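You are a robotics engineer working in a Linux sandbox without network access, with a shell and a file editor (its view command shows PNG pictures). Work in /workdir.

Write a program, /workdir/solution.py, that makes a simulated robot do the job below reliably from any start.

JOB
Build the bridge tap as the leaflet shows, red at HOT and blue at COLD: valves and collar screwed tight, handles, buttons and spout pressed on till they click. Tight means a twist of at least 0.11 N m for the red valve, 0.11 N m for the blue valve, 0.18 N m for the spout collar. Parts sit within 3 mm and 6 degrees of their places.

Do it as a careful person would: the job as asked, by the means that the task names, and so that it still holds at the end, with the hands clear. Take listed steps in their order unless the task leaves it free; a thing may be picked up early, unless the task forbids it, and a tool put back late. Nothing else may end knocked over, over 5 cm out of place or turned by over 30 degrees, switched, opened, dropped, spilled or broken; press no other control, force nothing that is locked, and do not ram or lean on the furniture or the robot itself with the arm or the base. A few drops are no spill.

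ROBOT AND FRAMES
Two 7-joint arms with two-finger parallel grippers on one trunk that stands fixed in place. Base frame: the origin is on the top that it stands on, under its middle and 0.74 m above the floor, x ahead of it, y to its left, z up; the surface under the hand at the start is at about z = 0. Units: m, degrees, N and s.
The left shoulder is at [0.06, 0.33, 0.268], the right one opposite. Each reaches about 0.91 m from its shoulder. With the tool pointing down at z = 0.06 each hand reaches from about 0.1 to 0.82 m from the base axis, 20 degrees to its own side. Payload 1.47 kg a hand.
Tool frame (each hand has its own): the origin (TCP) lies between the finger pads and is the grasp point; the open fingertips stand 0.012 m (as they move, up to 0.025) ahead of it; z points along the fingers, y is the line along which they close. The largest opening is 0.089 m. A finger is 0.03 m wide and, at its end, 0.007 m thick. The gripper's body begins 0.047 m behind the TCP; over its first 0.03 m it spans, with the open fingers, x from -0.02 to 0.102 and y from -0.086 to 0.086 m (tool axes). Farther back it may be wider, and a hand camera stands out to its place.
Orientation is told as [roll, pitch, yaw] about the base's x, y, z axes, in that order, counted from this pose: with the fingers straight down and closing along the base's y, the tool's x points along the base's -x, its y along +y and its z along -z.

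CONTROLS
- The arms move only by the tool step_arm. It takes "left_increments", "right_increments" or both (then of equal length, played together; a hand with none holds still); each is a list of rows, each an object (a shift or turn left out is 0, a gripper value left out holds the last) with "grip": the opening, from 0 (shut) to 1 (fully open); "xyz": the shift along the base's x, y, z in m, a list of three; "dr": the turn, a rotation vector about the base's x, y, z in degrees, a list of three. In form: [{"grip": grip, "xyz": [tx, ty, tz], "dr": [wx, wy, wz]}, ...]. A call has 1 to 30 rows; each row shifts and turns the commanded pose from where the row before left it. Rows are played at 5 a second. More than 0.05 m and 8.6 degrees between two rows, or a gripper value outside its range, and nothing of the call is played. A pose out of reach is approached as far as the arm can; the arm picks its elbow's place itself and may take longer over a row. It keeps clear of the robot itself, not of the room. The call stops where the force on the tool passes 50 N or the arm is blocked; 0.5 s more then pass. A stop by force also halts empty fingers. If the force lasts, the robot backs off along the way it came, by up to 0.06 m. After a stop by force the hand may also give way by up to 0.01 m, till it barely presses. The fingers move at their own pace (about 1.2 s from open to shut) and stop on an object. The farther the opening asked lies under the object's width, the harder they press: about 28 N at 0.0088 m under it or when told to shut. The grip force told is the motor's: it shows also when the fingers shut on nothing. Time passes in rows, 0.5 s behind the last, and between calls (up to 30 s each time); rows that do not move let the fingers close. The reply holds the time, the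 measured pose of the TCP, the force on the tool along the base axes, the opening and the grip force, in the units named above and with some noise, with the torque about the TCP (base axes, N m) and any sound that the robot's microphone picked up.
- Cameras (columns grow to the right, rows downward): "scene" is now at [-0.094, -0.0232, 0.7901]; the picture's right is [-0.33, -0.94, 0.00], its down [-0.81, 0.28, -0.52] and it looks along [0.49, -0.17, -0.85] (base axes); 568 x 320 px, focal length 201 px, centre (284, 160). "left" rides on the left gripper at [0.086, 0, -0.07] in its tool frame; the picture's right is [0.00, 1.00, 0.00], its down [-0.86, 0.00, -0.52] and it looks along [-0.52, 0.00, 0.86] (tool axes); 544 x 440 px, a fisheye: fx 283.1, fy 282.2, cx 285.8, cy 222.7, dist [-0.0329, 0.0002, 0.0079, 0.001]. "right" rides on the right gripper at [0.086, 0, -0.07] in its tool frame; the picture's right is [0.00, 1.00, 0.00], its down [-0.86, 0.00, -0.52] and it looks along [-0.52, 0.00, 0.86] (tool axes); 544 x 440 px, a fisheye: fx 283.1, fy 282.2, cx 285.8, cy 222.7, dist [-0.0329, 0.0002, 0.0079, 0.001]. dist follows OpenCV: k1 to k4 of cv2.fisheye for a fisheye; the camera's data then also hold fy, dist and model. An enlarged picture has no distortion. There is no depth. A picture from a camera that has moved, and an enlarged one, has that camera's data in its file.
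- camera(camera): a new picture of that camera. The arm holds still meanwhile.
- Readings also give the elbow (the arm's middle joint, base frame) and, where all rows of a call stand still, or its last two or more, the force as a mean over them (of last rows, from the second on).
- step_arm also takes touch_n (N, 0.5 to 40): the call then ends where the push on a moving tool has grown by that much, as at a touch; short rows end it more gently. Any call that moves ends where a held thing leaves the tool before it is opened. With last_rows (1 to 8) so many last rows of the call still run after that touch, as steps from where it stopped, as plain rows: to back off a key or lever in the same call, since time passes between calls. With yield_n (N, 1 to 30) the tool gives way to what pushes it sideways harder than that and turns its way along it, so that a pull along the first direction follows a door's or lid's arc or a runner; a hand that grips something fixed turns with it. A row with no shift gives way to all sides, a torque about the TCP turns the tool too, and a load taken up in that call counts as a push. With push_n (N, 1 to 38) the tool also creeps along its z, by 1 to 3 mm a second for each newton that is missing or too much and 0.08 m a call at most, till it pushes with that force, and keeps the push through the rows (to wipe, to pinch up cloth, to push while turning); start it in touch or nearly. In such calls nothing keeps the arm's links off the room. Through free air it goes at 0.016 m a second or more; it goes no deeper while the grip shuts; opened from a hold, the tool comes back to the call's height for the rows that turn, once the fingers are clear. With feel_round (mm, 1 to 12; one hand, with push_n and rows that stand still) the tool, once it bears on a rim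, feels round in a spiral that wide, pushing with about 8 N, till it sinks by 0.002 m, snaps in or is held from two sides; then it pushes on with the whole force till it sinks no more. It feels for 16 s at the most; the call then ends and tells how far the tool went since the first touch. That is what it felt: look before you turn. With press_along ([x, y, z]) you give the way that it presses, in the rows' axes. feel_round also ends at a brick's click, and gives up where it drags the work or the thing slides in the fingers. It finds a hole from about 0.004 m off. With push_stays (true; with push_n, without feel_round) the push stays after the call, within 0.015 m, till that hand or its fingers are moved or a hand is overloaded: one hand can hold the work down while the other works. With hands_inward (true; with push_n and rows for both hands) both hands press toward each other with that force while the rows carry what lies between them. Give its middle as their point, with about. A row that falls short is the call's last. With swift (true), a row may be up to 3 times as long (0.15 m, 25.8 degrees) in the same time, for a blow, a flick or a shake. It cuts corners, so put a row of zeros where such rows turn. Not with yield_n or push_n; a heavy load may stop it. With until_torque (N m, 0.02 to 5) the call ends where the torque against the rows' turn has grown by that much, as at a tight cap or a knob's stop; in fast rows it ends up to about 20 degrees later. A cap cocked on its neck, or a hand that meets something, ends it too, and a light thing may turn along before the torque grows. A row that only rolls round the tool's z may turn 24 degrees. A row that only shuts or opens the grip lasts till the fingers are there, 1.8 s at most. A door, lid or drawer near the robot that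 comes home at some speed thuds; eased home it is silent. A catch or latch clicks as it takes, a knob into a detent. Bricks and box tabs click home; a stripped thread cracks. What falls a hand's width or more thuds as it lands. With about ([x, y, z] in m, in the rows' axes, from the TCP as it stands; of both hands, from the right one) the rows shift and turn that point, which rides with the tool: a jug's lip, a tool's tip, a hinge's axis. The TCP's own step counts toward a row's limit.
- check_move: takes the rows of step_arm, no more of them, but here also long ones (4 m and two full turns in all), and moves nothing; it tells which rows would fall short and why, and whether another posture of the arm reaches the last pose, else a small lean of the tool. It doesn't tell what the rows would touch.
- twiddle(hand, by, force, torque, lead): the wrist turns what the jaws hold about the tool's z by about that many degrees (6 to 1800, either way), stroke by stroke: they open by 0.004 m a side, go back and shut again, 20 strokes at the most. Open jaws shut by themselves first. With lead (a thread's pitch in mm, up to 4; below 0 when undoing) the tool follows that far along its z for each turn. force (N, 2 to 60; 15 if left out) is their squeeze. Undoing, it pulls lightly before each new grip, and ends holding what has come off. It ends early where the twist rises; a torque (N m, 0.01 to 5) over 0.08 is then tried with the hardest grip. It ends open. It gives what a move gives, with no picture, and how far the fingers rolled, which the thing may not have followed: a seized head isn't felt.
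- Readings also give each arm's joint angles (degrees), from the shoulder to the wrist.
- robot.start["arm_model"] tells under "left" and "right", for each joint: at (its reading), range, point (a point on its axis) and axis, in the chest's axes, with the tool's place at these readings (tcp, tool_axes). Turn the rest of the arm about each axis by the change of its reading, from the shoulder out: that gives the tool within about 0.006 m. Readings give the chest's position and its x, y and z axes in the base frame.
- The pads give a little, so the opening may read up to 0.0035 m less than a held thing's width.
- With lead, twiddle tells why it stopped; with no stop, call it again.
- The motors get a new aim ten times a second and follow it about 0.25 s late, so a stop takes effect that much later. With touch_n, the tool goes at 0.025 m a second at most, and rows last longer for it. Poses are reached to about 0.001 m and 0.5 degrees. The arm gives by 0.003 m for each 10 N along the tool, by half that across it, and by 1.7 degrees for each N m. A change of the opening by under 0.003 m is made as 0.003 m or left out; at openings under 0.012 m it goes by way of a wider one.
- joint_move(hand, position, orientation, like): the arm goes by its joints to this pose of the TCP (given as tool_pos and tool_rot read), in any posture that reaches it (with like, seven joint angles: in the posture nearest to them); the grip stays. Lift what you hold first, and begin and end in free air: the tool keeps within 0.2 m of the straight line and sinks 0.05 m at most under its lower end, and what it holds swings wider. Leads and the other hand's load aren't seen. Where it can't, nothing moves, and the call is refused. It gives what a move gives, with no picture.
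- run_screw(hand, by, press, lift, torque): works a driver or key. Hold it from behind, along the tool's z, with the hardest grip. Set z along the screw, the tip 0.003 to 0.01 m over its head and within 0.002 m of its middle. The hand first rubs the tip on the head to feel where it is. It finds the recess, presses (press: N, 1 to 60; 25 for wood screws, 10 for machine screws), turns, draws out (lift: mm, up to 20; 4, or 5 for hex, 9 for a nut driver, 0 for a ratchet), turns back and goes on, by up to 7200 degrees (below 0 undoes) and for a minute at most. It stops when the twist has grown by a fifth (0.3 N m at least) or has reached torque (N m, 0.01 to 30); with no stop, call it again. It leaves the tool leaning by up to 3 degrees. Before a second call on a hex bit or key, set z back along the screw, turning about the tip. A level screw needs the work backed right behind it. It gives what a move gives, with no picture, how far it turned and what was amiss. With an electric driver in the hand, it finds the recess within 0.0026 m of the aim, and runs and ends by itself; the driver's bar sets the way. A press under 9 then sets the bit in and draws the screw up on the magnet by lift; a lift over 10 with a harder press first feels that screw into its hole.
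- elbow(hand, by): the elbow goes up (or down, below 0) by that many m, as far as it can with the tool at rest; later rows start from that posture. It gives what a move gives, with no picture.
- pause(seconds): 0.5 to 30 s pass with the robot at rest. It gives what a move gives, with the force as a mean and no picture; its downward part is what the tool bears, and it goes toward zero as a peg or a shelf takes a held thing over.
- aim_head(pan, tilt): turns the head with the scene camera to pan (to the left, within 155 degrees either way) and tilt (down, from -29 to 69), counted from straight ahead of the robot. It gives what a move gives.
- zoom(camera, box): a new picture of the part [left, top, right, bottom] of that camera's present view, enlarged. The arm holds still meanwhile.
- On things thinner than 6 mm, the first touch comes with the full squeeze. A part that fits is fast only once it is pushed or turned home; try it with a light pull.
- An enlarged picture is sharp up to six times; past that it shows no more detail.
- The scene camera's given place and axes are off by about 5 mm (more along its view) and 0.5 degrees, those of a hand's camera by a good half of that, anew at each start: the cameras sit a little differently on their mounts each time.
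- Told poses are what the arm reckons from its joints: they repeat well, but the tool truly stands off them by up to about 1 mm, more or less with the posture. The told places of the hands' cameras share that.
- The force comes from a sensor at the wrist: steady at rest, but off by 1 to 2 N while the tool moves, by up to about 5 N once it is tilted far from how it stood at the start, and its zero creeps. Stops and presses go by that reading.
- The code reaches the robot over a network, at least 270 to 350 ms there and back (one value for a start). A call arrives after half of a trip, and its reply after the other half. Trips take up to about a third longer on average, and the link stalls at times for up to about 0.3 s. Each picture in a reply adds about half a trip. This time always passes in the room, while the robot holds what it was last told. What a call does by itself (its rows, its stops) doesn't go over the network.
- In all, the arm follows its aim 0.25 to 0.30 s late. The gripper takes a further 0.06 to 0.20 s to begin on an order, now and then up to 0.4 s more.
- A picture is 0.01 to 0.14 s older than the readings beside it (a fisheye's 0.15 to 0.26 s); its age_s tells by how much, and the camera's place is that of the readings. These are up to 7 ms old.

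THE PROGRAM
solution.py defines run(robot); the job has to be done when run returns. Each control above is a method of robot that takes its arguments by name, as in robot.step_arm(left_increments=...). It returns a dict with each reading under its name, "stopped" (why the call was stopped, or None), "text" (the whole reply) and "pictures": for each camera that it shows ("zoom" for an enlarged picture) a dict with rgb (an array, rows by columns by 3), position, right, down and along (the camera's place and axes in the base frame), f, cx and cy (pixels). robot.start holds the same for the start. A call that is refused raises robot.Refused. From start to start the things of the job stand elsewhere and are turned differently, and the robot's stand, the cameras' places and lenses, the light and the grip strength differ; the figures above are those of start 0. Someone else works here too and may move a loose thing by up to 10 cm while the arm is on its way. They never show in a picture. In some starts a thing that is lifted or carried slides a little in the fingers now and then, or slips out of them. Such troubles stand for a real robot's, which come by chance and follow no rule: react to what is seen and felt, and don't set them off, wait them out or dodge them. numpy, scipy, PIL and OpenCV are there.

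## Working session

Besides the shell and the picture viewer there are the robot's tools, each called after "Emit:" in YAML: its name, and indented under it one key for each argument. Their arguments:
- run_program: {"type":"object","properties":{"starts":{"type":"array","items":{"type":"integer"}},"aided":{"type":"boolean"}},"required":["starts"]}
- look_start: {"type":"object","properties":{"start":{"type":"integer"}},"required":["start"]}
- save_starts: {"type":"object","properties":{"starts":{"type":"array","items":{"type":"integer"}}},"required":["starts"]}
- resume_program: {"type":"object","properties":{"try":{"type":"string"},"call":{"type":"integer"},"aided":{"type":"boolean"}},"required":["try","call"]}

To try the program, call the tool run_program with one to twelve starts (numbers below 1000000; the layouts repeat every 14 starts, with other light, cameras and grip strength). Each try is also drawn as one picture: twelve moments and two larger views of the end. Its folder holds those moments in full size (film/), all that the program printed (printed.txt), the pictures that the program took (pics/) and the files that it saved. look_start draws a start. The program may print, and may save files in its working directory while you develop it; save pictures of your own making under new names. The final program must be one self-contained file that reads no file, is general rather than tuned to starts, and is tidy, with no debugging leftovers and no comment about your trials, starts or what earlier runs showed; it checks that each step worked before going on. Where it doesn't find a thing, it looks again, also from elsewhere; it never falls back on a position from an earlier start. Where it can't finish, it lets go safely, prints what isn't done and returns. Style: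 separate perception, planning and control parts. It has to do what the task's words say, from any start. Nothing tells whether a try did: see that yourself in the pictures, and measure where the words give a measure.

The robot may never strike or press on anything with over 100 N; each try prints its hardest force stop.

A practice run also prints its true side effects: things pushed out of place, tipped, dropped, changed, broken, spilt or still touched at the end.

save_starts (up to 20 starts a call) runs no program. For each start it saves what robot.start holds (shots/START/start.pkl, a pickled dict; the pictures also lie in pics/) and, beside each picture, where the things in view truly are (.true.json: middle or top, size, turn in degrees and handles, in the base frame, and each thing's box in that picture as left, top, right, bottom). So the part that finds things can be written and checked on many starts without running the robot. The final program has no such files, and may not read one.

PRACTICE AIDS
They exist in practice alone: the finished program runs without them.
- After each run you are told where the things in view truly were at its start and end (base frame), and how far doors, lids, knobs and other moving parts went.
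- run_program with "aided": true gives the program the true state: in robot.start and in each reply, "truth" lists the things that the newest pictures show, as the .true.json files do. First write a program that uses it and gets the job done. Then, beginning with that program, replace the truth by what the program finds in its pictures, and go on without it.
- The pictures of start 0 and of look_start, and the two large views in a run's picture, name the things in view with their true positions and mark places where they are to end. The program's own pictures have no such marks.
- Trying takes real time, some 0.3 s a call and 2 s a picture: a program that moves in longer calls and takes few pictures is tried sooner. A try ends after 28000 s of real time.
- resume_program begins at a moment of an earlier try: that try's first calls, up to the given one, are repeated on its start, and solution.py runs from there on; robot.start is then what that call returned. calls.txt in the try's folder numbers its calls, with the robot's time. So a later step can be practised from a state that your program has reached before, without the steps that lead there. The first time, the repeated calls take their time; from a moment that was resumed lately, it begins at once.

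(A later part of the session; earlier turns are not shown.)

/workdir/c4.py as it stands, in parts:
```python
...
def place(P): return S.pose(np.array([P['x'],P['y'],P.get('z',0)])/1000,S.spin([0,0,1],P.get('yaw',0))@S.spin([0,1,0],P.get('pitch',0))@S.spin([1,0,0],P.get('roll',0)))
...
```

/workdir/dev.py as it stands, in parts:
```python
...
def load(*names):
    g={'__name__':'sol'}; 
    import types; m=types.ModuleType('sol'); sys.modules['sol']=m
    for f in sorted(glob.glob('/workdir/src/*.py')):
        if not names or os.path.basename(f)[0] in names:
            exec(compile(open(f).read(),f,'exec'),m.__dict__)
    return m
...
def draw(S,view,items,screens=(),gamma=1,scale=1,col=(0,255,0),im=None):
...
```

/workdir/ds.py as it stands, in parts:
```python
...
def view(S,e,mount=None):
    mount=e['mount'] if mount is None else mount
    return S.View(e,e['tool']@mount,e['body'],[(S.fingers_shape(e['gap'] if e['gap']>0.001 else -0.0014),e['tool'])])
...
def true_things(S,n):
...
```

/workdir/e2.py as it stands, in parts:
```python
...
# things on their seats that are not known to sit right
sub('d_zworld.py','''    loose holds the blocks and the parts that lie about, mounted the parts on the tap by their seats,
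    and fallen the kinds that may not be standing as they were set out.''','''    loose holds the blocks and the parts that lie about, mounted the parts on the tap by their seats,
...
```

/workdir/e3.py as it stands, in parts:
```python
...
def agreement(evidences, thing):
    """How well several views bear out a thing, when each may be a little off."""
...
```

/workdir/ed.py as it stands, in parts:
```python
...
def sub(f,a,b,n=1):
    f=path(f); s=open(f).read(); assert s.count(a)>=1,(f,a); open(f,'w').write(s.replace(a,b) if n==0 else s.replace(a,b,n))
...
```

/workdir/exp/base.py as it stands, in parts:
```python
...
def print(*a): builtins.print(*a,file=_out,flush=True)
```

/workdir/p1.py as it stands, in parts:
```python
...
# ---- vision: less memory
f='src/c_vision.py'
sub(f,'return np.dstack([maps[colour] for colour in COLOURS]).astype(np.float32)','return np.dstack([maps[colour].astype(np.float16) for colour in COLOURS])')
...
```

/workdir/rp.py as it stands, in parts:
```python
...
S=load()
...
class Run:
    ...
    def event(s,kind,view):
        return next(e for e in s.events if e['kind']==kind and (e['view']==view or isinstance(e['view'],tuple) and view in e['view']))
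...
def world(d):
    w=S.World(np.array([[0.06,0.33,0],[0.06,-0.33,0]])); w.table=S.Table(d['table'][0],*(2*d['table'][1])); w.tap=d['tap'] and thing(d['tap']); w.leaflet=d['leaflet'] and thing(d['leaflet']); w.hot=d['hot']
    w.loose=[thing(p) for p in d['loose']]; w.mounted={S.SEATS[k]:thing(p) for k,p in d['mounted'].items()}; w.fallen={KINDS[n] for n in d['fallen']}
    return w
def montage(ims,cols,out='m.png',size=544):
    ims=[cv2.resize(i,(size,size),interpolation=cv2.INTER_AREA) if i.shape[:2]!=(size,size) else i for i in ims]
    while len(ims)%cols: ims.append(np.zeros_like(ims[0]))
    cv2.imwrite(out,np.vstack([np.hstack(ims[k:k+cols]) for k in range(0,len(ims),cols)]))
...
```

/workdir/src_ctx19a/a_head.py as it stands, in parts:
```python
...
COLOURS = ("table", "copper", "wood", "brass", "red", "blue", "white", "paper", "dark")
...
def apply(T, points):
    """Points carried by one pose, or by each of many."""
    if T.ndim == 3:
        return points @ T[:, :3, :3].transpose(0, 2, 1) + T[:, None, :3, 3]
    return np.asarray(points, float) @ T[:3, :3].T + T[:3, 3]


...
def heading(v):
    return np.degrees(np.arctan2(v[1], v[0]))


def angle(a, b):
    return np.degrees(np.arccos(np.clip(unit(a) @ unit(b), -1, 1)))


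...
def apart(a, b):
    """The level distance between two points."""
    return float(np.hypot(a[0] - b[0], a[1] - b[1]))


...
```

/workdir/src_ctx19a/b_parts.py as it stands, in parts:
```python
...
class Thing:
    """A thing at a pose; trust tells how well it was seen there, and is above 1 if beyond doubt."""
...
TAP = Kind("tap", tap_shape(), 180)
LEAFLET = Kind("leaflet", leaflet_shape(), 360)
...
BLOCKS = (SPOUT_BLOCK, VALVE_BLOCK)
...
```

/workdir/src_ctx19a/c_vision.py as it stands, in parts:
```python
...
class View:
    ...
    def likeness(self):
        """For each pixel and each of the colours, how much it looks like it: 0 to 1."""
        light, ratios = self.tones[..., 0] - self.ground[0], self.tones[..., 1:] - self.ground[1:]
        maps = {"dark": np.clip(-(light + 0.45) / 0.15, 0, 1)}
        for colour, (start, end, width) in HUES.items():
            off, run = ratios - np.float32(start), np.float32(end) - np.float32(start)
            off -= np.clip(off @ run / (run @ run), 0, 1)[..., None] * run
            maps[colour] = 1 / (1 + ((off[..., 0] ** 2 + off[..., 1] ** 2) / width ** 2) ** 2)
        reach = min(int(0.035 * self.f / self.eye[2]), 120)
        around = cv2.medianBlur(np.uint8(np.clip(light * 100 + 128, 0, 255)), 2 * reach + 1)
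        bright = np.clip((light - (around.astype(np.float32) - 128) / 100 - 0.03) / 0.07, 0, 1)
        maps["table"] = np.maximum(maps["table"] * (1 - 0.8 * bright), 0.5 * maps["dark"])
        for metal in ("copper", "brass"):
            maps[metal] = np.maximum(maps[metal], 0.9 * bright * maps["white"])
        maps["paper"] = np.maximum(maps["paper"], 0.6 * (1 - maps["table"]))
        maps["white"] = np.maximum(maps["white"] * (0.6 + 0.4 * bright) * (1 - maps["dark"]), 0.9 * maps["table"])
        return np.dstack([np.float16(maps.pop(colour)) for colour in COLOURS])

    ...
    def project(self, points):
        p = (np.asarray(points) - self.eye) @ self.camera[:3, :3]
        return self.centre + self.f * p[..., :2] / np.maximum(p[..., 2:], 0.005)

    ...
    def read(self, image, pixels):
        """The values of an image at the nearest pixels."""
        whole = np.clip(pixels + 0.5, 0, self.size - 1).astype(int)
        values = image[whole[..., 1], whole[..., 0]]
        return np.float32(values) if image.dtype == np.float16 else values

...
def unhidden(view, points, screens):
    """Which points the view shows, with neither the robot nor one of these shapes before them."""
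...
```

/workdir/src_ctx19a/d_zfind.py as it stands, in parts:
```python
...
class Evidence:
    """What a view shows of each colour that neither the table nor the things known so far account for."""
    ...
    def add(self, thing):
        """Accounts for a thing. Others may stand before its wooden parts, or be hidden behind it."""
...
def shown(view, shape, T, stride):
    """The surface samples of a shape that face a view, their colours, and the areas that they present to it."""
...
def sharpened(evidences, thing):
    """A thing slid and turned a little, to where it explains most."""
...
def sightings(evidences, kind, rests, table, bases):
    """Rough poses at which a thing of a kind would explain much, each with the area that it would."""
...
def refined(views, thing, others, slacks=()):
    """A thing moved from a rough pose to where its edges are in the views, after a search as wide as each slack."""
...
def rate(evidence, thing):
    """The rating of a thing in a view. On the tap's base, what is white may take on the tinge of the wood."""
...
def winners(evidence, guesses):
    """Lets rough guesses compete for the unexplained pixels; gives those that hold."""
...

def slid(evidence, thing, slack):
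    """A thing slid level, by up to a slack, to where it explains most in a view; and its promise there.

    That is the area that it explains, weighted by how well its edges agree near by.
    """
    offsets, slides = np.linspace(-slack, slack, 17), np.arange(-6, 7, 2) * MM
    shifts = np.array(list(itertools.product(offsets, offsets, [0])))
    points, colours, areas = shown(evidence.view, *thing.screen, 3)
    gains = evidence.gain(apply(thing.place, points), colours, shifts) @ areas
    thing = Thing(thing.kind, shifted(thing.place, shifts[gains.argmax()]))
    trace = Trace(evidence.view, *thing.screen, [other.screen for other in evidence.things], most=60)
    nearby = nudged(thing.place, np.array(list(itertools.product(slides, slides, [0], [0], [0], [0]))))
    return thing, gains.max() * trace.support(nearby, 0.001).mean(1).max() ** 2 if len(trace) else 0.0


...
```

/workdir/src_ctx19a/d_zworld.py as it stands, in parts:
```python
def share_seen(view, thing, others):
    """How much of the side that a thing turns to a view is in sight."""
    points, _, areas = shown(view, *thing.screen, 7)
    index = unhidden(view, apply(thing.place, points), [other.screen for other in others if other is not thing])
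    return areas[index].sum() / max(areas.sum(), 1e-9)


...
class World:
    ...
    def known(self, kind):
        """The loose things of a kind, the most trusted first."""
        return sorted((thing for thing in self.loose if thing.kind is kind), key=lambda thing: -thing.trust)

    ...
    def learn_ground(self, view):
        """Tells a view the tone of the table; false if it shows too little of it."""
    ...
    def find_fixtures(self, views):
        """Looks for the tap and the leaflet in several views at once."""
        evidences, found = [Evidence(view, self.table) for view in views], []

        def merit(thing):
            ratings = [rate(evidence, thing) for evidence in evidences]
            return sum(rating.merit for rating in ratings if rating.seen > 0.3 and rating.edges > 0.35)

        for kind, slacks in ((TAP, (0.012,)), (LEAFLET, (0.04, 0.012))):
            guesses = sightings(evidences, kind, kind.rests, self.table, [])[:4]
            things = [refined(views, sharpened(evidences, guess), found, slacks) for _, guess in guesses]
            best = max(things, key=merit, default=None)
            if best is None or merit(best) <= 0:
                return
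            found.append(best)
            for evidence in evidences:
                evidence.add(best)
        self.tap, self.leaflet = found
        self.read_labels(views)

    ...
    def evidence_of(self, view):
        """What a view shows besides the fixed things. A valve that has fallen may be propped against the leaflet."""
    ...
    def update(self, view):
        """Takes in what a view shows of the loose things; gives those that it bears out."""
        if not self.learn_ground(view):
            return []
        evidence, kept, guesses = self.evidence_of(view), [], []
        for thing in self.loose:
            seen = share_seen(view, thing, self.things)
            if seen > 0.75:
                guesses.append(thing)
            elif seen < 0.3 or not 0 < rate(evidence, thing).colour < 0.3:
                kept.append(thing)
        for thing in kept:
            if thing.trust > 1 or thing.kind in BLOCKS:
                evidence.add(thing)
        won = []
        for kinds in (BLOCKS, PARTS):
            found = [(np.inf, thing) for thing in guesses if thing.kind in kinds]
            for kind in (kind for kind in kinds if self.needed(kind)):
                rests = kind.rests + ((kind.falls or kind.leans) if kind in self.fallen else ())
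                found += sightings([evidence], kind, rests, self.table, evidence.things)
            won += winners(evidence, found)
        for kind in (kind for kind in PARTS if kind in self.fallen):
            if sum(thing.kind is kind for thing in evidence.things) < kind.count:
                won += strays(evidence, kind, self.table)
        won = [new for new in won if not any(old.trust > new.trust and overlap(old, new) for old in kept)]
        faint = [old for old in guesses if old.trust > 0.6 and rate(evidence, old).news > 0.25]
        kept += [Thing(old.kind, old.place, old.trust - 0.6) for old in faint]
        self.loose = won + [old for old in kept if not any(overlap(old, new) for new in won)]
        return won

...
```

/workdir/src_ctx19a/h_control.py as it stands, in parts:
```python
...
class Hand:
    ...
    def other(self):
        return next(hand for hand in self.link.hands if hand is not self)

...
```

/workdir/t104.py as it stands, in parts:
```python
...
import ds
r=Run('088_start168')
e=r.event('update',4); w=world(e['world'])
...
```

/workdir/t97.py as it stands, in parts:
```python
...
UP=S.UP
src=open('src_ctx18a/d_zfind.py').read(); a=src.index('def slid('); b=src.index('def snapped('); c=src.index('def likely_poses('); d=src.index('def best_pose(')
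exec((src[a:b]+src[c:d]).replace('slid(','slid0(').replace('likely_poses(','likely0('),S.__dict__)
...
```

View /workdir/m.png

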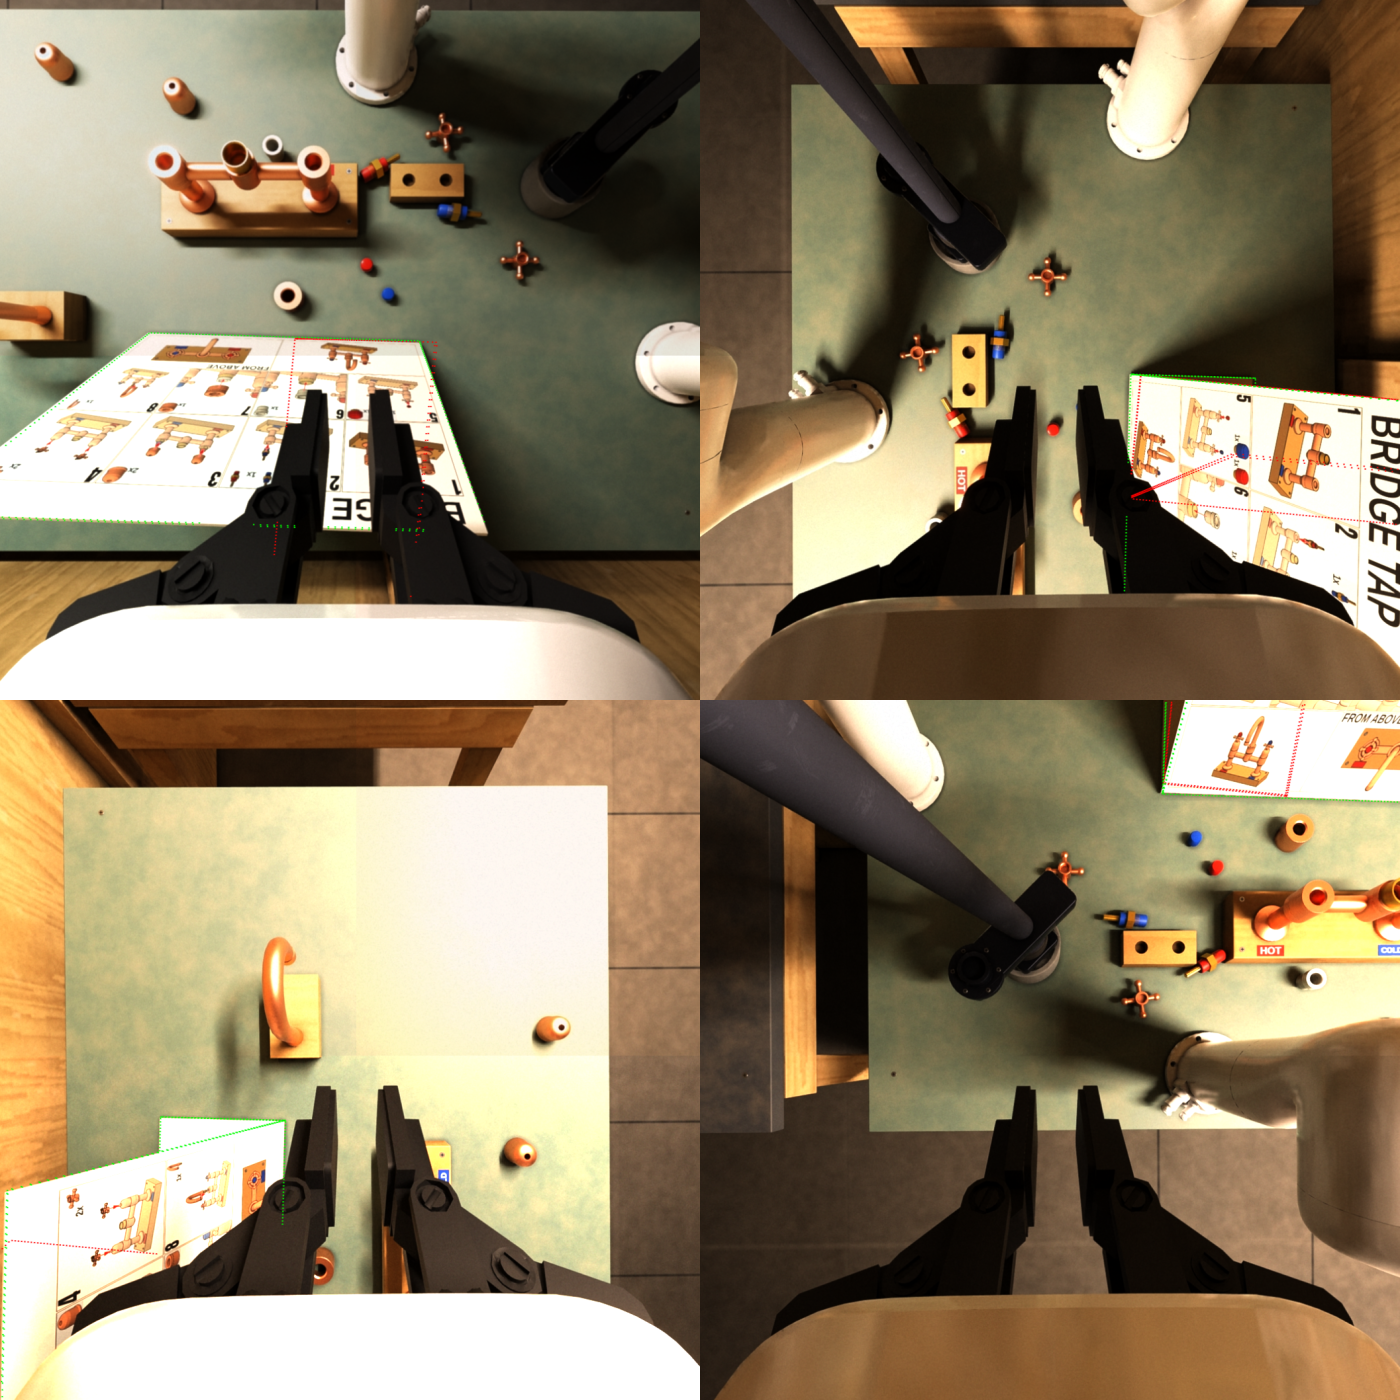

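```bash
cd /workdir && export OMP_NUM_THREADS=1 OPENBLAS_NUM_THREADS=1 && cat > t105.py <<'EOF'
from rp import *
import ds,time
np.set_printoptions(precision=2,suppress=True,linewidth=200)
runs={}
for f in sorted(glob.glob('runs/*/log.pkl')):
    d=f.split('/')[1]; runs[int(d.split('start')[1].split('_')[0])]=d
print(len(runs),sorted(runs))
out=[]
for n,d in sorted(runs.items(),key=lambda x:-x[0]):
    try:
        r=Run(d); es=[e for e in r.events if e['kind']=='update' and isinstance(e['view'],tuple)][:2]
        w=world(es[0]['world']); views=[r.view(e['view']) for e in es]
        out.append((n,d,[e['view'] for e in es]))
    except Exception as x: print(n,d,repr(x)[:60])
pickle.dump(out,open('/tmp/leafruns.pkl','wb')); print(len(out))
EOF
time python3 t105.py; sed -n '/def true_things/,/^def /p' ds.py
```

```text
86 [0, 1, 2, 3, 4, 5, 6, 7, 8, 9, 10, 11, 12, 15, 16, 17, 18, 19, 20, 21, 22, 23, 24, 25, 29, 30, 31, 32, 33, 34, 35, 36, 37, 38, 39, 40, 41, 43, 48, 52, 62, 63, 66, 70, 71, 72, 73, 74, 75, 76, 77, 78, 79, 80, 81, 82, 83, 84, 85, 86, 87, 88, 89, 90, 91, 92, 93, 94, 95, 96, 97, 98, 99, 100, 101, 102, 103, 104, 105, 106, 107, 108, 128, 129, 150, 168]
128 049_start128 IndexError('list index out of range')
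108 044_start108 IndexError('list index out of range')
107 044_start107 IndexError('list index out of range')
106 044_start106 IndexError('list index out of range')
105 044_start105 IndexError('list index out of range')
104 044_start104 IndexError('list index out of range')
103 044_start103 IndexError('list index out of range')
102 044_start102 IndexError('list index out of range')
101 044_start101 IndexError('list index out of range')
100 044_start100 IndexError('list index out of range')
99 044_start99 IndexError('list index out of range')
98 043_start98 IndexError('list index out of range')
97 043_start97 IndexError('list index out of range')
96 043_start96 IndexError('list index out of range')
95 043_start95 IndexError('list index out of range')
94 043_start94 IndexError('list index out of range')
93 043_start93 IndexError('list index out of range')
92 043_start92 IndexError('list index out of range')
91 043_start91 IndexError('list index out of range')
90 043_start90 IndexError('list index out of range')
89 040_start89 IndexError('list index out of range')
88 040_start88 IndexError('list index out of range')
87 040_start87 IndexError('list index out of range')
86 043_start86 IndexError('list index out of range')
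85 040_start85 IndexError('list index out of range')
84 042_start84 IndexError('list index out of range')
83 040_start83 IndexError('list index out of range')
82 040_start82 IndexError('list index out of range')
81 038_start81 IndexError('list index out of range')
80 040_start80 IndexError('list index out of range')
79 038_start79 IndexError('list index out of range')
78 038_start78 IndexError('list index out of range')
77 038_start77 IndexError('list index out of range')
76 040_start76 IndexError('list index out of range')
75 038_start75 IndexError('list index out of range')
74 038_start74 IndexError('list index out of range')
73 038_start73 IndexError('list index out of range')
72 038_start72 IndexError('list index out of range')
71 038_start71 IndexError('list index out of range')
70 038_start70 IndexError('list index out of range')
66 037_start66 IndexError('list index out of range')
63 037_start63 IndexError('list index out of range')
62 037_start62 IndexError('list index out of range')
52 031_start52 IndexError('list index out of range')
48 031_start48 IndexError('list index out of range')
43 011_start43 TypeError('list indices must be integers or slices, not str'
41 030_start41 IndexError('list index out of range')
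40 031_start40 IndexError('list index out of range')
39 030_start39 IndexError('list index out of range')
38 030_start38 IndexError('list index out of range')
37 031_start37 IndexError('list index out of range')
36 030_start36 IndexError('list index out of range')
35 030_start35 IndexError('list index out of range')
34 030_start34 IndexError('list index out of range')
33 030_start33 IndexError('list index out of range')
32 030_start32 IndexError('list index out of range')
31 031_start31 IndexError('list index out of range')
30 031_start30 IndexError('list index out of range')
29 021_start29 KeyError('views')
25 021_start25 KeyError('views')
24 021_start24 KeyError('views')
23 021_start23 KeyError('views')
22 021_start22 KeyError('views')
21 021_start21 KeyError('views')
20 021_start20 KeyError('views')
19 021_start19 KeyError('views')
18 021_start18 KeyError('views')
17 021_start17 KeyError('views')
16 021_start16 KeyError('views')
15 011_start15 TypeError('list indices must be integers or slices, not str'
12 029_start12 IndexError('list index out of range')
11 026_start11 IndexError('list index out of range')
10 029_start10 IndexError('list index out of range')
8 029_start8 IndexError('list index out of range')
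7 026_start7 IndexError('list index out of range')
11
def true_things(S,n):
    K=kinds(S); out=[]; seen=[]
    for t in truth(n):
        k=K[t['name']]; c=np.array(t['centre']); R=S.spin(S.UP,t['yaw'])
        if k in (S.RED_VALVE,S.BLUE_VALVE):
            R=R@S.spin((1,0,0),t['tilt']); T=S.pose(c-R[:,2]*0.033,R)
        elif k is S.SPOUT:
            R=S.spin(S.UP,t['yaw']-90); T=S.pose(np.array([c[0],c[1],0.010])-R[:,0]*0.053,R@S.spin((0,1,0),2))
        else:
            if k is S.SPOUT_BLOCK: R=S.spin(S.UP,t['yaw']-90)
            if k is S.LEAFLET: R=S.spin(S.UP,t['yaw']+90)
            T=S.pose([c[0],c[1],0],R)
        out.append(S.Thing(k,T))
    return out
def stations(S,n):
real	0m9.137s
user	0m9.784s
sys	0m0.580s
```

```bash
cd /workdir && export OMP_NUM_THREADS=1 OPENBLAS_NUM_THREADS=1 && cp -r src src_ctx20_base && python3 - <<'EOF'
from ed import *
sub('c_vision.py','''        maps["paper"] = np.maximum(maps["paper"], 0.6 * (1 - maps["table"]))
''','''        maps["paper"] = np.maximum(maps["paper"], 0.6 * (1 - maps["table"]))
        maps["paper"] = np.maximum(maps["paper"], 1.5 * np.clip((light - 0.22) / 0.1, 0, 1))
''')
EOF
cat > t106.py <<'EOF'
from rp import *
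import ds,time
np.set_printoptions(precision=2,suppress=True,linewidth=200)
for n,d,ids in pickle.load(open('/tmp/leafruns.pkl','rb')):
    r=Run(d); e=[e for e in r.events if e['kind']=='update' and isinstance(e['view'],tuple)][0]
    w=world(e['world']); views=[r.view(i) for i in ids]; old=w.leaflet; w.leaflet=w.tap=None; w.loose=[]
    for v in views: w.learn_ground(v)
    t=time.time(); w.find_fixtures(views); t=time.time()-t
    true=[x for x in ds.true_things(S,n%14) if x.kind is S.LEAFLET][0]
    if w.leaflet is None: print(n,'none'); continue
    evs=[S.Evidence(v,w.table,[w.tap]) for v in views]
    print(n,'%.1fs'%t,'old off %.0f new off %.0f mm'%(1e3*S.apart(old.middle,true.middle),1e3*S.apart(w.leaflet.middle,true.middle)),'turn %.0f'%S.angle(w.leaflet.place[:3,0],true.place[:3,0]),[('seen %.2f e %.2f news %.2f clear %.2f'%(q.seen,q.edges,q.news,q.clear)) for q in (S.rate(ev,w.leaflet) for ev in evs)],flush=True)
EOF
sed -n 1,25p dev.py; time python3 t106.py
```

```text
import glob,pickle,numpy as np,cv2,sys,os
def load(*names):
    g={'__name__':'sol'}; 
    import types; m=types.ModuleType('sol'); sys.modules['sol']=m
    for f in sorted(glob.glob('/workdir/src/*.py')):
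        if not names or os.path.basename(f)[0] in names:
            exec(compile(open(f).read(),f,'exec'),m.__dict__)
    return m
def told(p):
    T=np.eye(4);R=np.column_stack([p['right'],p['down'],p['along']]);u,_,v=np.linalg.svd(R);T[:3,:3]=u@v;T[:3,3]=p['position'];return T
from scipy.spatial.transform import Rotation as Rot
def tool(st,h):
    T=np.eye(4);T[:3,:3]=Rot.from_euler('xyz',st[h+'_tool_rot'],degrees=True).as_matrix()@np.diag([-1.,1,-1]);T[:3,3]=st[h+'_tool_pos'];return T
def draw(S,view,items,screens=(),gamma=1,scale=1,col=(0,255,0),im=None):
    if im is None:
        im=(255*np.clip(view.rgb[...,::-1]/255.,0,1)**gamma).astype(np.uint8).copy()
        if scale!=1: im=cv2.resize(im,None,fx=scale,fy=scale,interpolation=cv2.INTER_CUBIC)
    for it in items:
        px=it if isinstance(it,np.ndarray) else S.Trace(view,it[0],it[1],screens,most=1500).pixels(it[1])
        for u in px: cv2.circle(im,tuple((((u+0.5)*scale-0.5)*16).astype(int)),8,col,-1,cv2.LINE_AA,4)
    return im
168 3.0s old off 157 new off 137 mm turn 4 ['seen 0.37 e 0.18 news -0.09 clear 0.77', 'seen 0.49 e 0.38 news 0.35 clear 0.63']
150 4.1s old off 3 new off 3 mm turn 1 ['seen 0.93 e 0.41 news 0.48 clear 0.83', 'seen 0.50 e 0.69 news 0.43 clear 1.00']
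129 none
9 2.7s old off 3 new off 3 mm turn 0 ['seen 0.57 e 0.47 news 0.67 clear 1.00', 'seen 0.93 e 0.77 news 0.42 clear 1.00']
6 3.3s old off 1 new off 1 mm turn 0 ['seen 0.95 e 0.80 news 0.60 clear 1.00', 'seen 0.71 e 0.38 news 0.52 clear 0.94']
5 3.6s old off 1 new off 1 mm turn 0 ['seen 0.94 e 0.71 news 0.63 clear 1.00', 'seen 0.74 e 0.74 news 0.45 clear 1.00']
4 3.8s old off 5 new off 5 mm turn 0 ['seen 0.61 e 0.58 news 0.86 clear 0.93', 'seen 0.56 e 0.48 news 0.47 clear 0.97']
3 3.6s old off 1 new off 1 mm turn 0 ['seen 0.77 e 0.54 news 0.50 clear 0.87', 'seen 0.60 e 0.66 news 0.43 clear 0.95']
2 3.6s old off 1 new off 1 mm turn 0 ['seen 0.53 e 0.68 news 0.70 clear 0.95', 'seen 0.47 e 0.81 news 0.66 clear 1.00']
1 3.4s old off 1 new off 2 mm turn 0 ['seen 0.54 e 0.54 news 0.37 clear 0.95', 'seen 0.27 e 0.81 news 0.52 clear 1.00']
0 3.7s old off 1 new off 1 mm turn 0 ['seen 0.84 e 0.64 news 0.47 clear 1.00', 'seen 0.57 e 0.74 news 0.46 clear 0.97']
real	0m52.092s
user	0m52.747s
sys	0m0.751s
```

```bash
cd /workdir && export OMP_NUM_THREADS=1 OPENBLAS_NUM_THREADS=1 && cat > t107.py <<'EOF'
from rp import *
import ds,time
np.set_printoptions(precision=2,suppress=True,linewidth=200)
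r=Run('088_start168')
e=r.event('update',4); w=world(e['world'])
true=[t for t in ds.true_things(S,0) if t.kind is S.LEAFLET][0]
tap=w.tap; w.leaflet=w.tap=None; w.loose=[]
views=[r.view((4,5,6,7)),r.view((11,12,13,14))]
for v in views:
    w.learn_ground(v); pts,_,_=S.shown(v,*true.screen,7); pts=S.apply(true.place,pts); px=v.project(pts[S.unhidden(v,pts,[])])
    t=v.read(v.tones,px)-v.ground; print('ground',v.ground,'tones pct',np.percentile(t,(20,50,80),axis=0).round(2).tolist(),'table',v.read(v.likeness,px)[:,0].mean(),'paper',v.read(v.likeness,px)[:,S.COLOURS.index('paper')].mean())
evs=[S.Evidence(v,w.table,[tap]) for v in views]
for g,x in S.sightings(evs,S.LEAFLET,S.LEAFLET.rests,w.table,[]):
    x=S.sharpened(evs,x)
    for sl in ((0.04,0.012),(0.12,0.04,0.012)):
        y=S.refined(views,x,[tap],sl); print('%.4f'%g,x.place[:2,3],'%.0f'%S.heading(x.place[:3,0]),'->',y.place[:2,3],'%.0f'%S.heading(y.place[:3,0]),[('%.2f e%.2f n%.2f c%.2f'%(q.seen,q.edges,q.news,q.clear)) for q in (S.rate(ev,y) for ev in evs)])
EOF
time python3 t107.py
```

```text
ground [ 3.24 -0.    0.06] tones pct [[0.06, 0.02, -0.02], [0.13, 0.05, -0.01], [0.2, 0.08, 0.0]] table 0.6029284 paper 0.67748684
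ground [3.1  0.03 0.13] tones pct [[0.15, -0.03, -0.11], [0.29, -0.03, -0.08], [0.29, 0.12, -0.02]] table 0.28172112 paper 0.94892037
0.0658 [0.54 0.09] 132 -> [0.56 0.09] 129 ['0.49 e0.29 n0.18 c0.95', '0.92 e0.40 n0.47 c0.44']
0.0658 [0.54 0.09] 132 -> [0.48 0.03] 129 ['0.69 e0.06 n-0.32 c0.88', '0.81 e0.35 n0.46 c0.63']
0.0605 [0.56 0.06] -79 -> [0.57 0.05] -81 ['0.48 e0.11 n0.02 c0.88', '0.84 e0.09 n0.35 c0.70']
0.0605 [0.56 0.06] -79 -> [0.49 0.04] -50 ['0.73 e0.08 n-0.28 c0.89', '0.63 e0.49 n0.41 c0.64']
0.0581 [0.59 0.04] 58 -> [0.64 0.03] 47 ['0.37 e0.18 n-0.09 c0.77', '0.49 e0.38 n0.35 c0.63']
0.0581 [0.59 0.04] 58 -> [ 0.53 -0.06] 43 ['0.78 e0.56 n-0.14 c0.99', '0.60 e0.73 n0.42 c0.92']
0.0534 [0.56 0.14] 138 -> [0.56 0.09] 129 ['0.49 e0.29 n0.18 c0.95', '0.92 e0.40 n0.47 c0.44']
0.0534 [0.56 0.14] 138 -> [ 0.44 -0.  ] 129 ['0.79 e0.08 n-0.32 c0.83', '0.82 e0.31 n0.18 c0.60']
0.0499 [0.61 0.07] 85 -> [0.56 0.12] 80 ['0.51 e0.05 n-0.10 c0.91', '0.68 e0.16 n0.14 c0.96']
0.0499 [0.61 0.07] 85 -> [ 0.54 -0.05] 48 ['0.76 e0.25 n-0.12 c0.82', '0.58 e0.31 n0.36 c0.78']
0.0499 [ 0.52 -0.05] 34 -> [ 0.53 -0.06] 43 ['0.78 e0.56 n-0.14 c0.99', '0.60 e0.73 n0.42 c0.92']
0.0499 [ 0.52 -0.05] 34 -> [ 0.53 -0.06] 43 ['0.78 e0.56 n-0.14 c0.99', '0.60 e0.73 n0.42 c0.92']
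0.0449 [ 0.5  -0.03] 31 -> [ 0.53 -0.06] 43 ['0.78 e0.56 n-0.14 c0.99', '0.60 e0.73 n0.41 c0.92']
0.0449 [ 0.5  -0.03] 31 -> [ 0.53 -0.06] 43 ['0.78 e0.55 n-0.13 c0.98', '0.59 e0.74 n0.43 c0.92']
0.0438 [0.58 0.04] -90 -> [0.6  0.07] -93 ['0.46 e0.25 n0.04 c0.84', '0.91 e0.09 n0.41 c0.66']
0.0438 [0.58 0.04] -90 -> [0.56 0.1 ] -53 ['0.51 e0.10 n0.06 c0.80', '0.79 e0.25 n0.31 c0.70']
real	0m17.313s
user	0m16.939s
sys	0m0.516s
```

```bash
cd /workdir && export OMP_NUM_THREADS=1 OPENBLAS_NUM_THREADS=1 && python3 - <<'EOF'
from ed import *
sub('d_zworld.py','''            return sum(rating.merit for rating in ratings if rating.seen > 0.3 and rating.edges > 0.35)

        for kind, slacks in ((TAP, (0.012,)), (LEAFLET, (0.04, 0.012))):
            guesses = sightings(evidences, kind, kind.rests, self.table, [])[:4]
            things = [refined(views, sharpened(evidences, guess), found, slacks) for _, guess in guesses]
''','''            return sum(max(rating.merit, 0) for rating in ratings if rating.seen > 0.3 and rating.edges > 0.35)

        for kind, count, searches in ((TAP, 4, [(0.012,)]), (LEAFLET, 8, [(0.04, 0.012), (0.12, 0.04, 0.012)])):
            guesses = sightings(evidences, kind, kind.rests, self.table, [])[:count]
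            roughs = [sharpened(evidences, guess) for _, guess in guesses]
            things = [refined(views, rough, found, slacks) for rough in roughs for slacks in searches]
''')
sub('d_zworld.py','''            won += winners(evidence, found)
''','''            won += winners(evidence, found)
            won += outshone(evidence, guesses) if kinds is BLOCKS else []
''')
sub('d_zfind.py','''def slid(evidence, thing, slack):
''','''def outshone(evidence, things):
    """The blocks among known things whose edges are still there in a view, though a glare washes out their colour."""
    view, found = evidence.view, []
    for old in things:
        if old.kind in BLOCKS and not any(other.kind is old.kind for other in evidence.things):
            reds = view.read(view.rgb, view.project(apply(old.place, shown(view, *old.screen, 7)[0])))[:, 0]
            thing = refined([view], old, evidence.things, (0.004,)) if np.mean(reds > 240) > 0.3 else None
            if thing and rate(evidence, thing).edges > 0.38:
                thing.trust = old.trust
                evidence.add(thing)
                found.append(thing)
    return found


def slid(evidence, thing, slack):
''')
EOF
cat > t108.py <<'EOF'
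from rp import *
np.set_printoptions(precision=3,suppress=True,linewidth=200)
r=Run('088_start168')
w0=world(r.event('update',28)['world'])
for i in (16,24,28,29):
    e=r.event('update',i); w=world(e['world']); v=r.view(e['view'])
    if i in (29,16): w.loose=[t for t in w.loose if t.kind not in (S.SPOUT,S.SPOUT_BLOCK)]+[S.Thing(t.kind,t.place,t.trust) for t in w0.loose if t.kind in (S.SPOUT,S.SPOUT_BLOCK)]
    won=w.update(v); print(i,[(t.kind.name,t.place[:3,3],round(float(t.trust),2)) for t in won])
EOF
python3 t108.py; time python3 t106.py
```

```text
16 [('valve shroud', array([ 0.317, -0.502,  0.   ]), 1.8), ('spout collar', array([ 0.413, -0.164,  0.   ]), 1.46)]
24 [('spout block', array([ 0.704, -0.408,  0.   ]), 1.58), ('swan neck spout', array([ 0.683, -0.387,  0.01 ]), 1.63), ('spout collar', array([ 0.414, -0.163,  0.   ]), 0.51), ('valve shroud', array([ 0.317, -0.502,  0.   ]), 1.76), ('red index button', array([ 0.295, -0.116,  0.   ]), 1.88), ('red valve', array([ 0.207, -0.217,  0.013]), 1.52)]
28 []
29 []
168 13.1s old off 157 new off 1 mm turn 0 ['seen 0.78 e 0.55 news -0.13 clear 0.98', 'seen 0.59 e 0.74 news 0.43 clear 0.92']
150 12.7s old off 3 new off 3 mm turn 1 ['seen 0.93 e 0.41 news 0.48 clear 0.83', 'seen 0.50 e 0.69 news 0.43 clear 1.00']
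129 none
9 13.3s old off 3 new off 3 mm turn 0 ['seen 0.57 e 0.47 news 0.67 clear 1.00', 'seen 0.93 e 0.77 news 0.42 clear 1.00']
6 9.4s old off 1 new off 1 mm turn 0 ['seen 0.95 e 0.80 news 0.60 clear 1.00', 'seen 0.71 e 0.35 news 0.50 clear 0.94']
5 11.9s old off 1 new off 1 mm turn 0 ['seen 0.94 e 0.71 news 0.63 clear 1.00', 'seen 0.74 e 0.74 news 0.45 clear 1.00']
4 14.4s old off 5 new off 5 mm turn 0 ['seen 0.61 e 0.58 news 0.86 clear 0.93', 'seen 0.56 e 0.48 news 0.47 clear 0.97']
3 16.0s old off 1 new off 1 mm turn 0 ['seen 0.77 e 0.54 news 0.50 clear 0.87', 'seen 0.60 e 0.66 news 0.43 clear 0.95']
2 15.4s old off 1 new off 1 mm turn 0 ['seen 0.53 e 0.68 news 0.70 clear 0.95', 'seen 0.47 e 0.81 news 0.66 clear 1.00']
1 11.9s old off 1 new off 1 mm turn 180 ['seen 0.88 e 0.43 news 0.48 clear 0.85', 'seen 0.42 e 0.39 news 0.67 clear 1.00']
0 10.5s old off 1 new off 1 mm turn 0 ['seen 0.84 e 0.64 news 0.47 clear 1.00', 'seen 0.57 e 0.74 news 0.46 clear 0.97']
real	2m25.652s
user	2m26.088s
sys	0m0.926s
```

```bash
cd /workdir && export OMP_NUM_THREADS=1 OPENBLAS_NUM_THREADS=1 && cat > t109.py <<'EOF'
from rp import *
np.set_printoptions(precision=3,suppress=True,linewidth=200)
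r=Run('088_start168')
w0=world(r.event('update',28)['world']); blk=w0.known(S.SPOUT_BLOCK)[0]; sp=w0.known(S.SPOUT)[0]
ims=[]
for i in (16,28,29):
    e=r.event('update',i); w=world(e['world']); v=r.view(e['view']); w.learn_ground(v); ev=w.evidence_of(v)
    rgb=v.read(v.rgb,v.project(S.apply(blk.place,S.shown(v,*blk.screen,7)[0])))
    print(i,'seen',S.share_seen(v,blk,w0.things),S.share_seen(v,sp,w0.things),'reds',np.mean(rgb[:,0]>240),np.percentile(rgb,(10,50,90),axis=0).tolist())
    for sl in ((),(0.004,)):
        b=S.refined([v],blk,ev.things,sl); print('   ',sl,b.place[:3,3]-blk.place[:3,3],S.rate(ev,b))
    ims.append(draw(S,v,[b.screen,sp.screen],gamma=1.6))
montage(ims,3)
EOF
python3 t109.py
```

```text
16 seen 0.7216529359247353 1.0 reds 0.9166666666666666 [[249.3375, 161.275, 95.74375], [255.4375, 239.4375, 161.5], [256.0, 255.75, 188.2875]]
    () [-0.001 -0.001  0.   ] Rating(seen=np.float64(1.0), colour=np.float64(0.19578125942530875), edges=np.float64(0.4564493702921324), clear=np.float64(0.8133333333333334), news=np.float64(-0.09314577010199565), area=np.float64(0.009145620037687562))
    (0.004,) [-0.001 -0.001  0.   ] Rating(seen=np.float64(1.0), colour=np.float64(0.1957817189410848), edges=np.float64(0.4564497113303922), clear=np.float64(0.8133333333333334), news=np.float64(-0.09314379114321938), area=np.float64(0.00914559939536682))
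28 seen 0.635578572517639 1.0 reds 0.7666666666666667 [[227.60000000000002, 134.8, 75.6], [252.5, 219.0, 137.5], [255.0, 255.0, 193.0]]
    () [-0.001 -0.001  0.   ] Rating(seen=np.float64(1.0), colour=np.float64(0.13624469671800524), edges=np.float64(0.5319055316476284), clear=np.float64(0.9444444444444444), news=np.float64(-0.09663993791134527), area=np.float64(0.008988913505093994))
    (0.004,) [-0.001 -0.001  0.   ] Rating(seen=np.float64(1.0), colour=np.float64(0.13624469871417222), edges=np.float64(0.5319055154978639), clear=np.float64(0.9444444444444444), news=np.float64(-0.0966399342623262), area=np.float64(0.008988913411139535))
29 seen 0.5386255749439005 1.0 reds 0.5666666666666667 [[202.6, 119.6, 63.9], [251.0, 180.0, 107.0], [255.0, 253.1, 177.5]]
    () [-0.001 -0.001  0.   ] Rating(seen=np.float64(1.0), colour=np.float64(0.20124735686514883), edges=np.float64(0.5819800192297685), clear=np.float64(0.9206349206349206), news=np.float64(0.07347068420304677), area=np.float64(0.00914794719457224))
    (0.004,) [-0.001 -0.001  0.   ] Rating(seen=np.float64(1.0), colour=np.float64(0.20124735484161274), edges=np.float64(0.5819804726271278), clear=np.float64(0.9206349206349206), news=np.float64(0.07347069465030481), area=np.float64(0.00914794668802753))
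```

View /workdir/m.png

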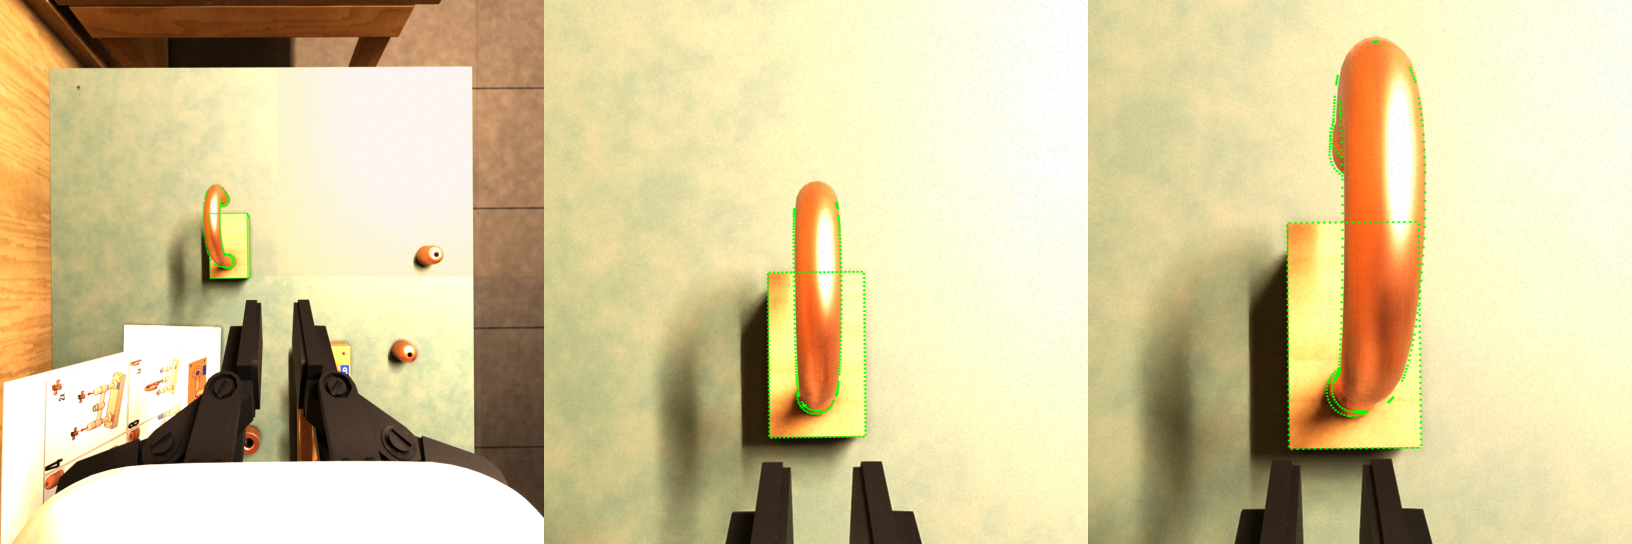

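```bash
cd /workdir && export OMP_NUM_THREADS=1 OPENBLAS_NUM_THREADS=1 && cp src_ctx20_base/d_zworld.py src/d_zworld.py && cp src_ctx20_base/c_vision.py src/c_vision.py && python3 - <<'EOF'
from ed import *
sub('d_zworld.py','''        """Looks for the tap and the leaflet in several views at once."""
''','''        """Looks for the tap and the leaflet in several views at once; more widely if their edges agree poorly."""
''')
sub('d_zworld.py','''        for kind, slacks in ((TAP, (0.012,)), (LEAFLET, (0.04, 0.012))):
            guesses = sightings(evidences, kind, kind.rests, self.table, [])[:4]
            things = [refined(views, sharpened(evidences, guess), found, slacks) for _, guess in guesses]
            best = max(things, key=merit, default=None)
''','''        def agreement(thing):
            ratings = [rate(evidence, thing) for evidence in evidences]
            return max(rating.edges * (rating.seen > 0.3 and rating.news > 0.12) for rating in ratings)

        for kind, slacks in ((TAP, (0.012,)), (LEAFLET, (0.04, 0.012))):
            guesses = [guess for _, guess in sightings(evidences, kind, kind.rests, self.table, [])]
            things = [refined(views, sharpened(evidences, guess), found, slacks) for guess in guesses[:4]]
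            best = max(things, key=merit, default=None)
            if kind is LEAFLET and best and agreement(best) < 0.5:
                things = [refined(views, sharpened(evidences, guess), found, (0.12, *slacks)) for guess in guesses]
                best = max([best] + [thing for thing in things if agreement(thing) > 0.55], key=agreement)
''')
sub('d_zworld.py','''            return sum(rating.merit for rating in ratings if rating.seen > 0.3 and rating.edges > 0.35)
''','''            return sum(max(rating.merit, 0) for rating in ratings if rating.seen > 0.3 and rating.edges > 0.35)
''')
sub('d_zworld.py','''            won += winners(evidence, found)
''','''            won += winners(evidence, found)
            won += outshone(evidence, self.loose) if kinds is BLOCKS else []
''')
sub('d_zfind.py','''old, evidence.things, (0.004,)) if np.mean''','''old, evidence.things) if np.mean''')
EOF
python3 t108.py; time python3 t106.py
```

```text
16 [('spout block', array([ 0.703, -0.408,  0.   ]), 1.58), ('valve shroud', array([ 0.317, -0.502,  0.   ]), 1.8), ('swan neck spout', array([ 0.683, -0.388,  0.01 ]), 1.54), ('spout collar', array([ 0.413, -0.164,  0.   ]), 1.46)]
24 [('spout block', array([ 0.704, -0.408,  0.   ]), 1.58), ('swan neck spout', array([ 0.683, -0.387,  0.01 ]), 1.63), ('spout collar', array([ 0.414, -0.163,  0.   ]), 0.51), ('valve shroud', array([ 0.317, -0.502,  0.   ]), 1.76), ('red index button', array([ 0.295, -0.116,  0.   ]), 1.88), ('red valve', array([ 0.207, -0.217,  0.013]), 1.52)]
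28 [('spout block', array([ 0.704, -0.408,  0.   ]), 1.58), ('swan neck spout', array([ 0.683, -0.388,  0.01 ]), 1.52)]
29 [('spout block', array([ 0.703, -0.409,  0.   ]), 1.58), ('swan neck spout', array([ 0.683, -0.388,  0.01 ]), 0.4)]
168 12.0s old off 157 new off 1 mm turn 0 ['seen 0.78 e 0.55 news -0.13 clear 0.99', 'seen 0.60 e 0.73 news 0.14 clear 0.92']
150 3.9s old off 3 new off 3 mm turn 0 ['seen 0.93 e 0.42 news 0.45 clear 0.83', 'seen 0.50 e 0.67 news 0.41 clear 1.00']
129 none
9 3.9s old off 3 new off 3 mm turn 0 ['seen 0.57 e 0.47 news 0.64 clear 1.00', 'seen 0.93 e 0.77 news 0.42 clear 1.00']
6 3.8s old off 1 new off 1 mm turn 0 ['seen 0.95 e 0.80 news 0.58 clear 1.00', 'seen 0.71 e 0.38 news 0.52 clear 0.94']
5 3.3s old off 1 new off 1 mm turn 0 ['seen 0.94 e 0.71 news 0.63 clear 1.00', 'seen 0.74 e 0.74 news 0.45 clear 1.00']
4 3.7s old off 5 new off 5 mm turn 0 ['seen 0.61 e 0.58 news 0.76 clear 0.93', 'seen 0.56 e 0.48 news 0.46 clear 0.97']
3 3.0s old off 1 new off 1 mm turn 0 ['seen 0.77 e 0.54 news 0.50 clear 0.87', 'seen 0.60 e 0.66 news 0.41 clear 0.95']
2 3.3s old off 1 new off 1 mm turn 0 ['seen 0.53 e 0.68 news 0.67 clear 0.95', 'seen 0.47 e 0.81 news 0.48 clear 1.00']
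1 none
0 2.6s old off 1 new off 1 mm turn 0 ['seen 0.84 e 0.64 news 0.46 clear 1.00', 'seen 0.57 e 0.74 news 0.46 clear 0.97']
real	1m4.045s
user	1m4.690s
sys	0m0.739s
```

```bash
cd /workdir && export OMP_NUM_THREADS=1 OPENBLAS_NUM_THREADS=1 && python3 - <<'EOF'
from ed import *
sub('d_zworld.py','''rating.seen > 0.3 and rating.news > 0.12)''','''rating.seen > 0.3 and rating.news > 0.05)''')
EOF
cat > t110.py <<'EOF'
from rp import *
import ds
for n,d,ids in pickle.load(open('/tmp/leafruns.pkl','rb')):
    if n not in (1,129): continue
    r=Run(d); es=[e for e in r.events if e['kind']=='update' and isinstance(e['view'],tuple)]
    print(n,[l.strip()[:70] for l in open('runs/'+d+'/out.txt') if 'view (' in l or 'fixtures' in l][:5])
    w=world(es[0]['world']); views=[r.view(e['view']) for e in es[:3]]; w.leaflet=w.tap=None; w.loose=[]
    for v in views: w.learn_ground(v)
    w.find_fixtures(views); true=[x for x in ds.true_things(S,n%14) if x.kind is S.LEAFLET][0]
    print(n, w.leaflet and (1e3*S.apart(w.leaflet.middle,true.middle),S.angle(w.leaflet.place[:3,0],true.place[:3,0])))
EOF
python3 t110.py; ./mk.sh; python3 /tmp/chk.py; awk 'length>120' solution.py; diff solution.py solution_plain_087.py
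```

```text
129 ['453.4 fixtures None None', "470.9 fixtures ('[338.1 -299.0]', np.float64(45.0), np.int64(1)) [573.", '470.9  view (4, 5, 6, 7) 1.7s valve block 1.74, valve shroud 1.88, val', '470.9  view (11, 12, 13, 14) 2.9s valve shroud 1.82, spout collar 1.81', '470.9  view (15, 16, 17, 18) 2.4s valve block 1.72, cross handle 1.52,']
129 None
1 ['58.1 fixtures None None', "77.0 fixtures ('[229.6 -49.9]', np.float64(-0.0), np.int64(1)) [573.1 ", '77.0  view (4, 5, 6, 7) 2.0s spout block 1.50, valve block 1.61, valve', '77.0  view (11, 12, 13, 14) 1.7s spout block 1.66, spout 1.66, valve s', '77.0  view (15, 16, 17, 18) 2.8s valve block 1.79, valve shroud 1.72, ']
1 (1.329562944598191, np.float64(0.07186838209198358))
unused: []
io: []
prints: 3
1177,1190d1176
< def outshone(evidence, things):
<     """The blocks among known things whose edges are still there in a view, though a glare washes out their colour."""
<     view, found = evidence.view, []
<     for old in things:
<         if old.kind in BLOCKS and not any(other.kind is old.kind for other in evidence.things):
<             reds = view.read(view.rgb, view.project(apply(old.place, shown(view, *old.screen, 7)[0])))[:, 0]
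<             thing = refined([view], old, evidence.things) if np.mean(reds > 240) > 0.3 else None
<             if thing and rate(evidence, thing).edges > 0.38:
<                 thing.trust = old.trust
<                 evidence.add(thing)
<                 found.append(thing)
<     return found
< 
< 
1411c1397
<         """Looks for the tap and the leaflet in several views at once; more widely if their edges agree poorly."""
---
>         """Looks for the tap and the leaflet in several views at once."""
1416,1420c1402
<             return sum(max(rating.merit, 0) for rating in ratings if rating.seen > 0.3 and rating.edges > 0.35)
< 
<         def agreement(thing):
<             ratings = [rate(evidence, thing) for evidence in evidences]
<             return max(rating.edges * (rating.seen > 0.3 and rating.news > 0.05) for rating in ratings)
---
>             return sum(rating.merit for rating in ratings if rating.seen > 0.3 and rating.edges > 0.35)
1423,1424c1405,1406
<             guesses = [guess for _, guess in sightings(evidences, kind, kind.rests, self.table, [])]
<             things = [refined(views, sharpened(evidences, guess), found, slacks) for guess in guesses[:4]]
---
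>             guesses = sightings(evidences, kind, kind.rests, self.table, [])[:4]
>             things = [refined(views, sharpened(evidences, guess), found, slacks) for _, guess in guesses]
1426,1428d1407
<             if kind is LEAFLET and best and agreement(best) < 0.5:
<                 things = [refined(views, sharpened(evidences, guess), found, (0.12, *slacks)) for guess in guesses]
<                 best = max([best] + [thing for thing in things if agreement(thing) > 0.55], key=agreement)
1471d1449
<             won += outshone(evidence, self.loose) if kinds is BLOCKS else []
```

```bash
cd /workdir && export OMP_NUM_THREADS=1 OPENBLAS_NUM_THREADS=1 && sed "s#/workdir/src/#/workdir/src_ctx20_base/#" dev.py > /tmp/dev.py && cp rp.py /tmp/rp.py && cp t110.py /tmp/t110.py && PYTHONPATH=/workdir python3 /tmp/t110.py | grep -v fixtures
```

```text
Traceback (most recent call last):
  File "/tmp/t110.py", line 1, in <module>
    from rp import *
  File "/tmp/rp.py", line 2, in <module>
    import glob,pickle,numpy as np,cv2,sys,os,re
ModuleNotFoundError: No module named 'cv2'
```

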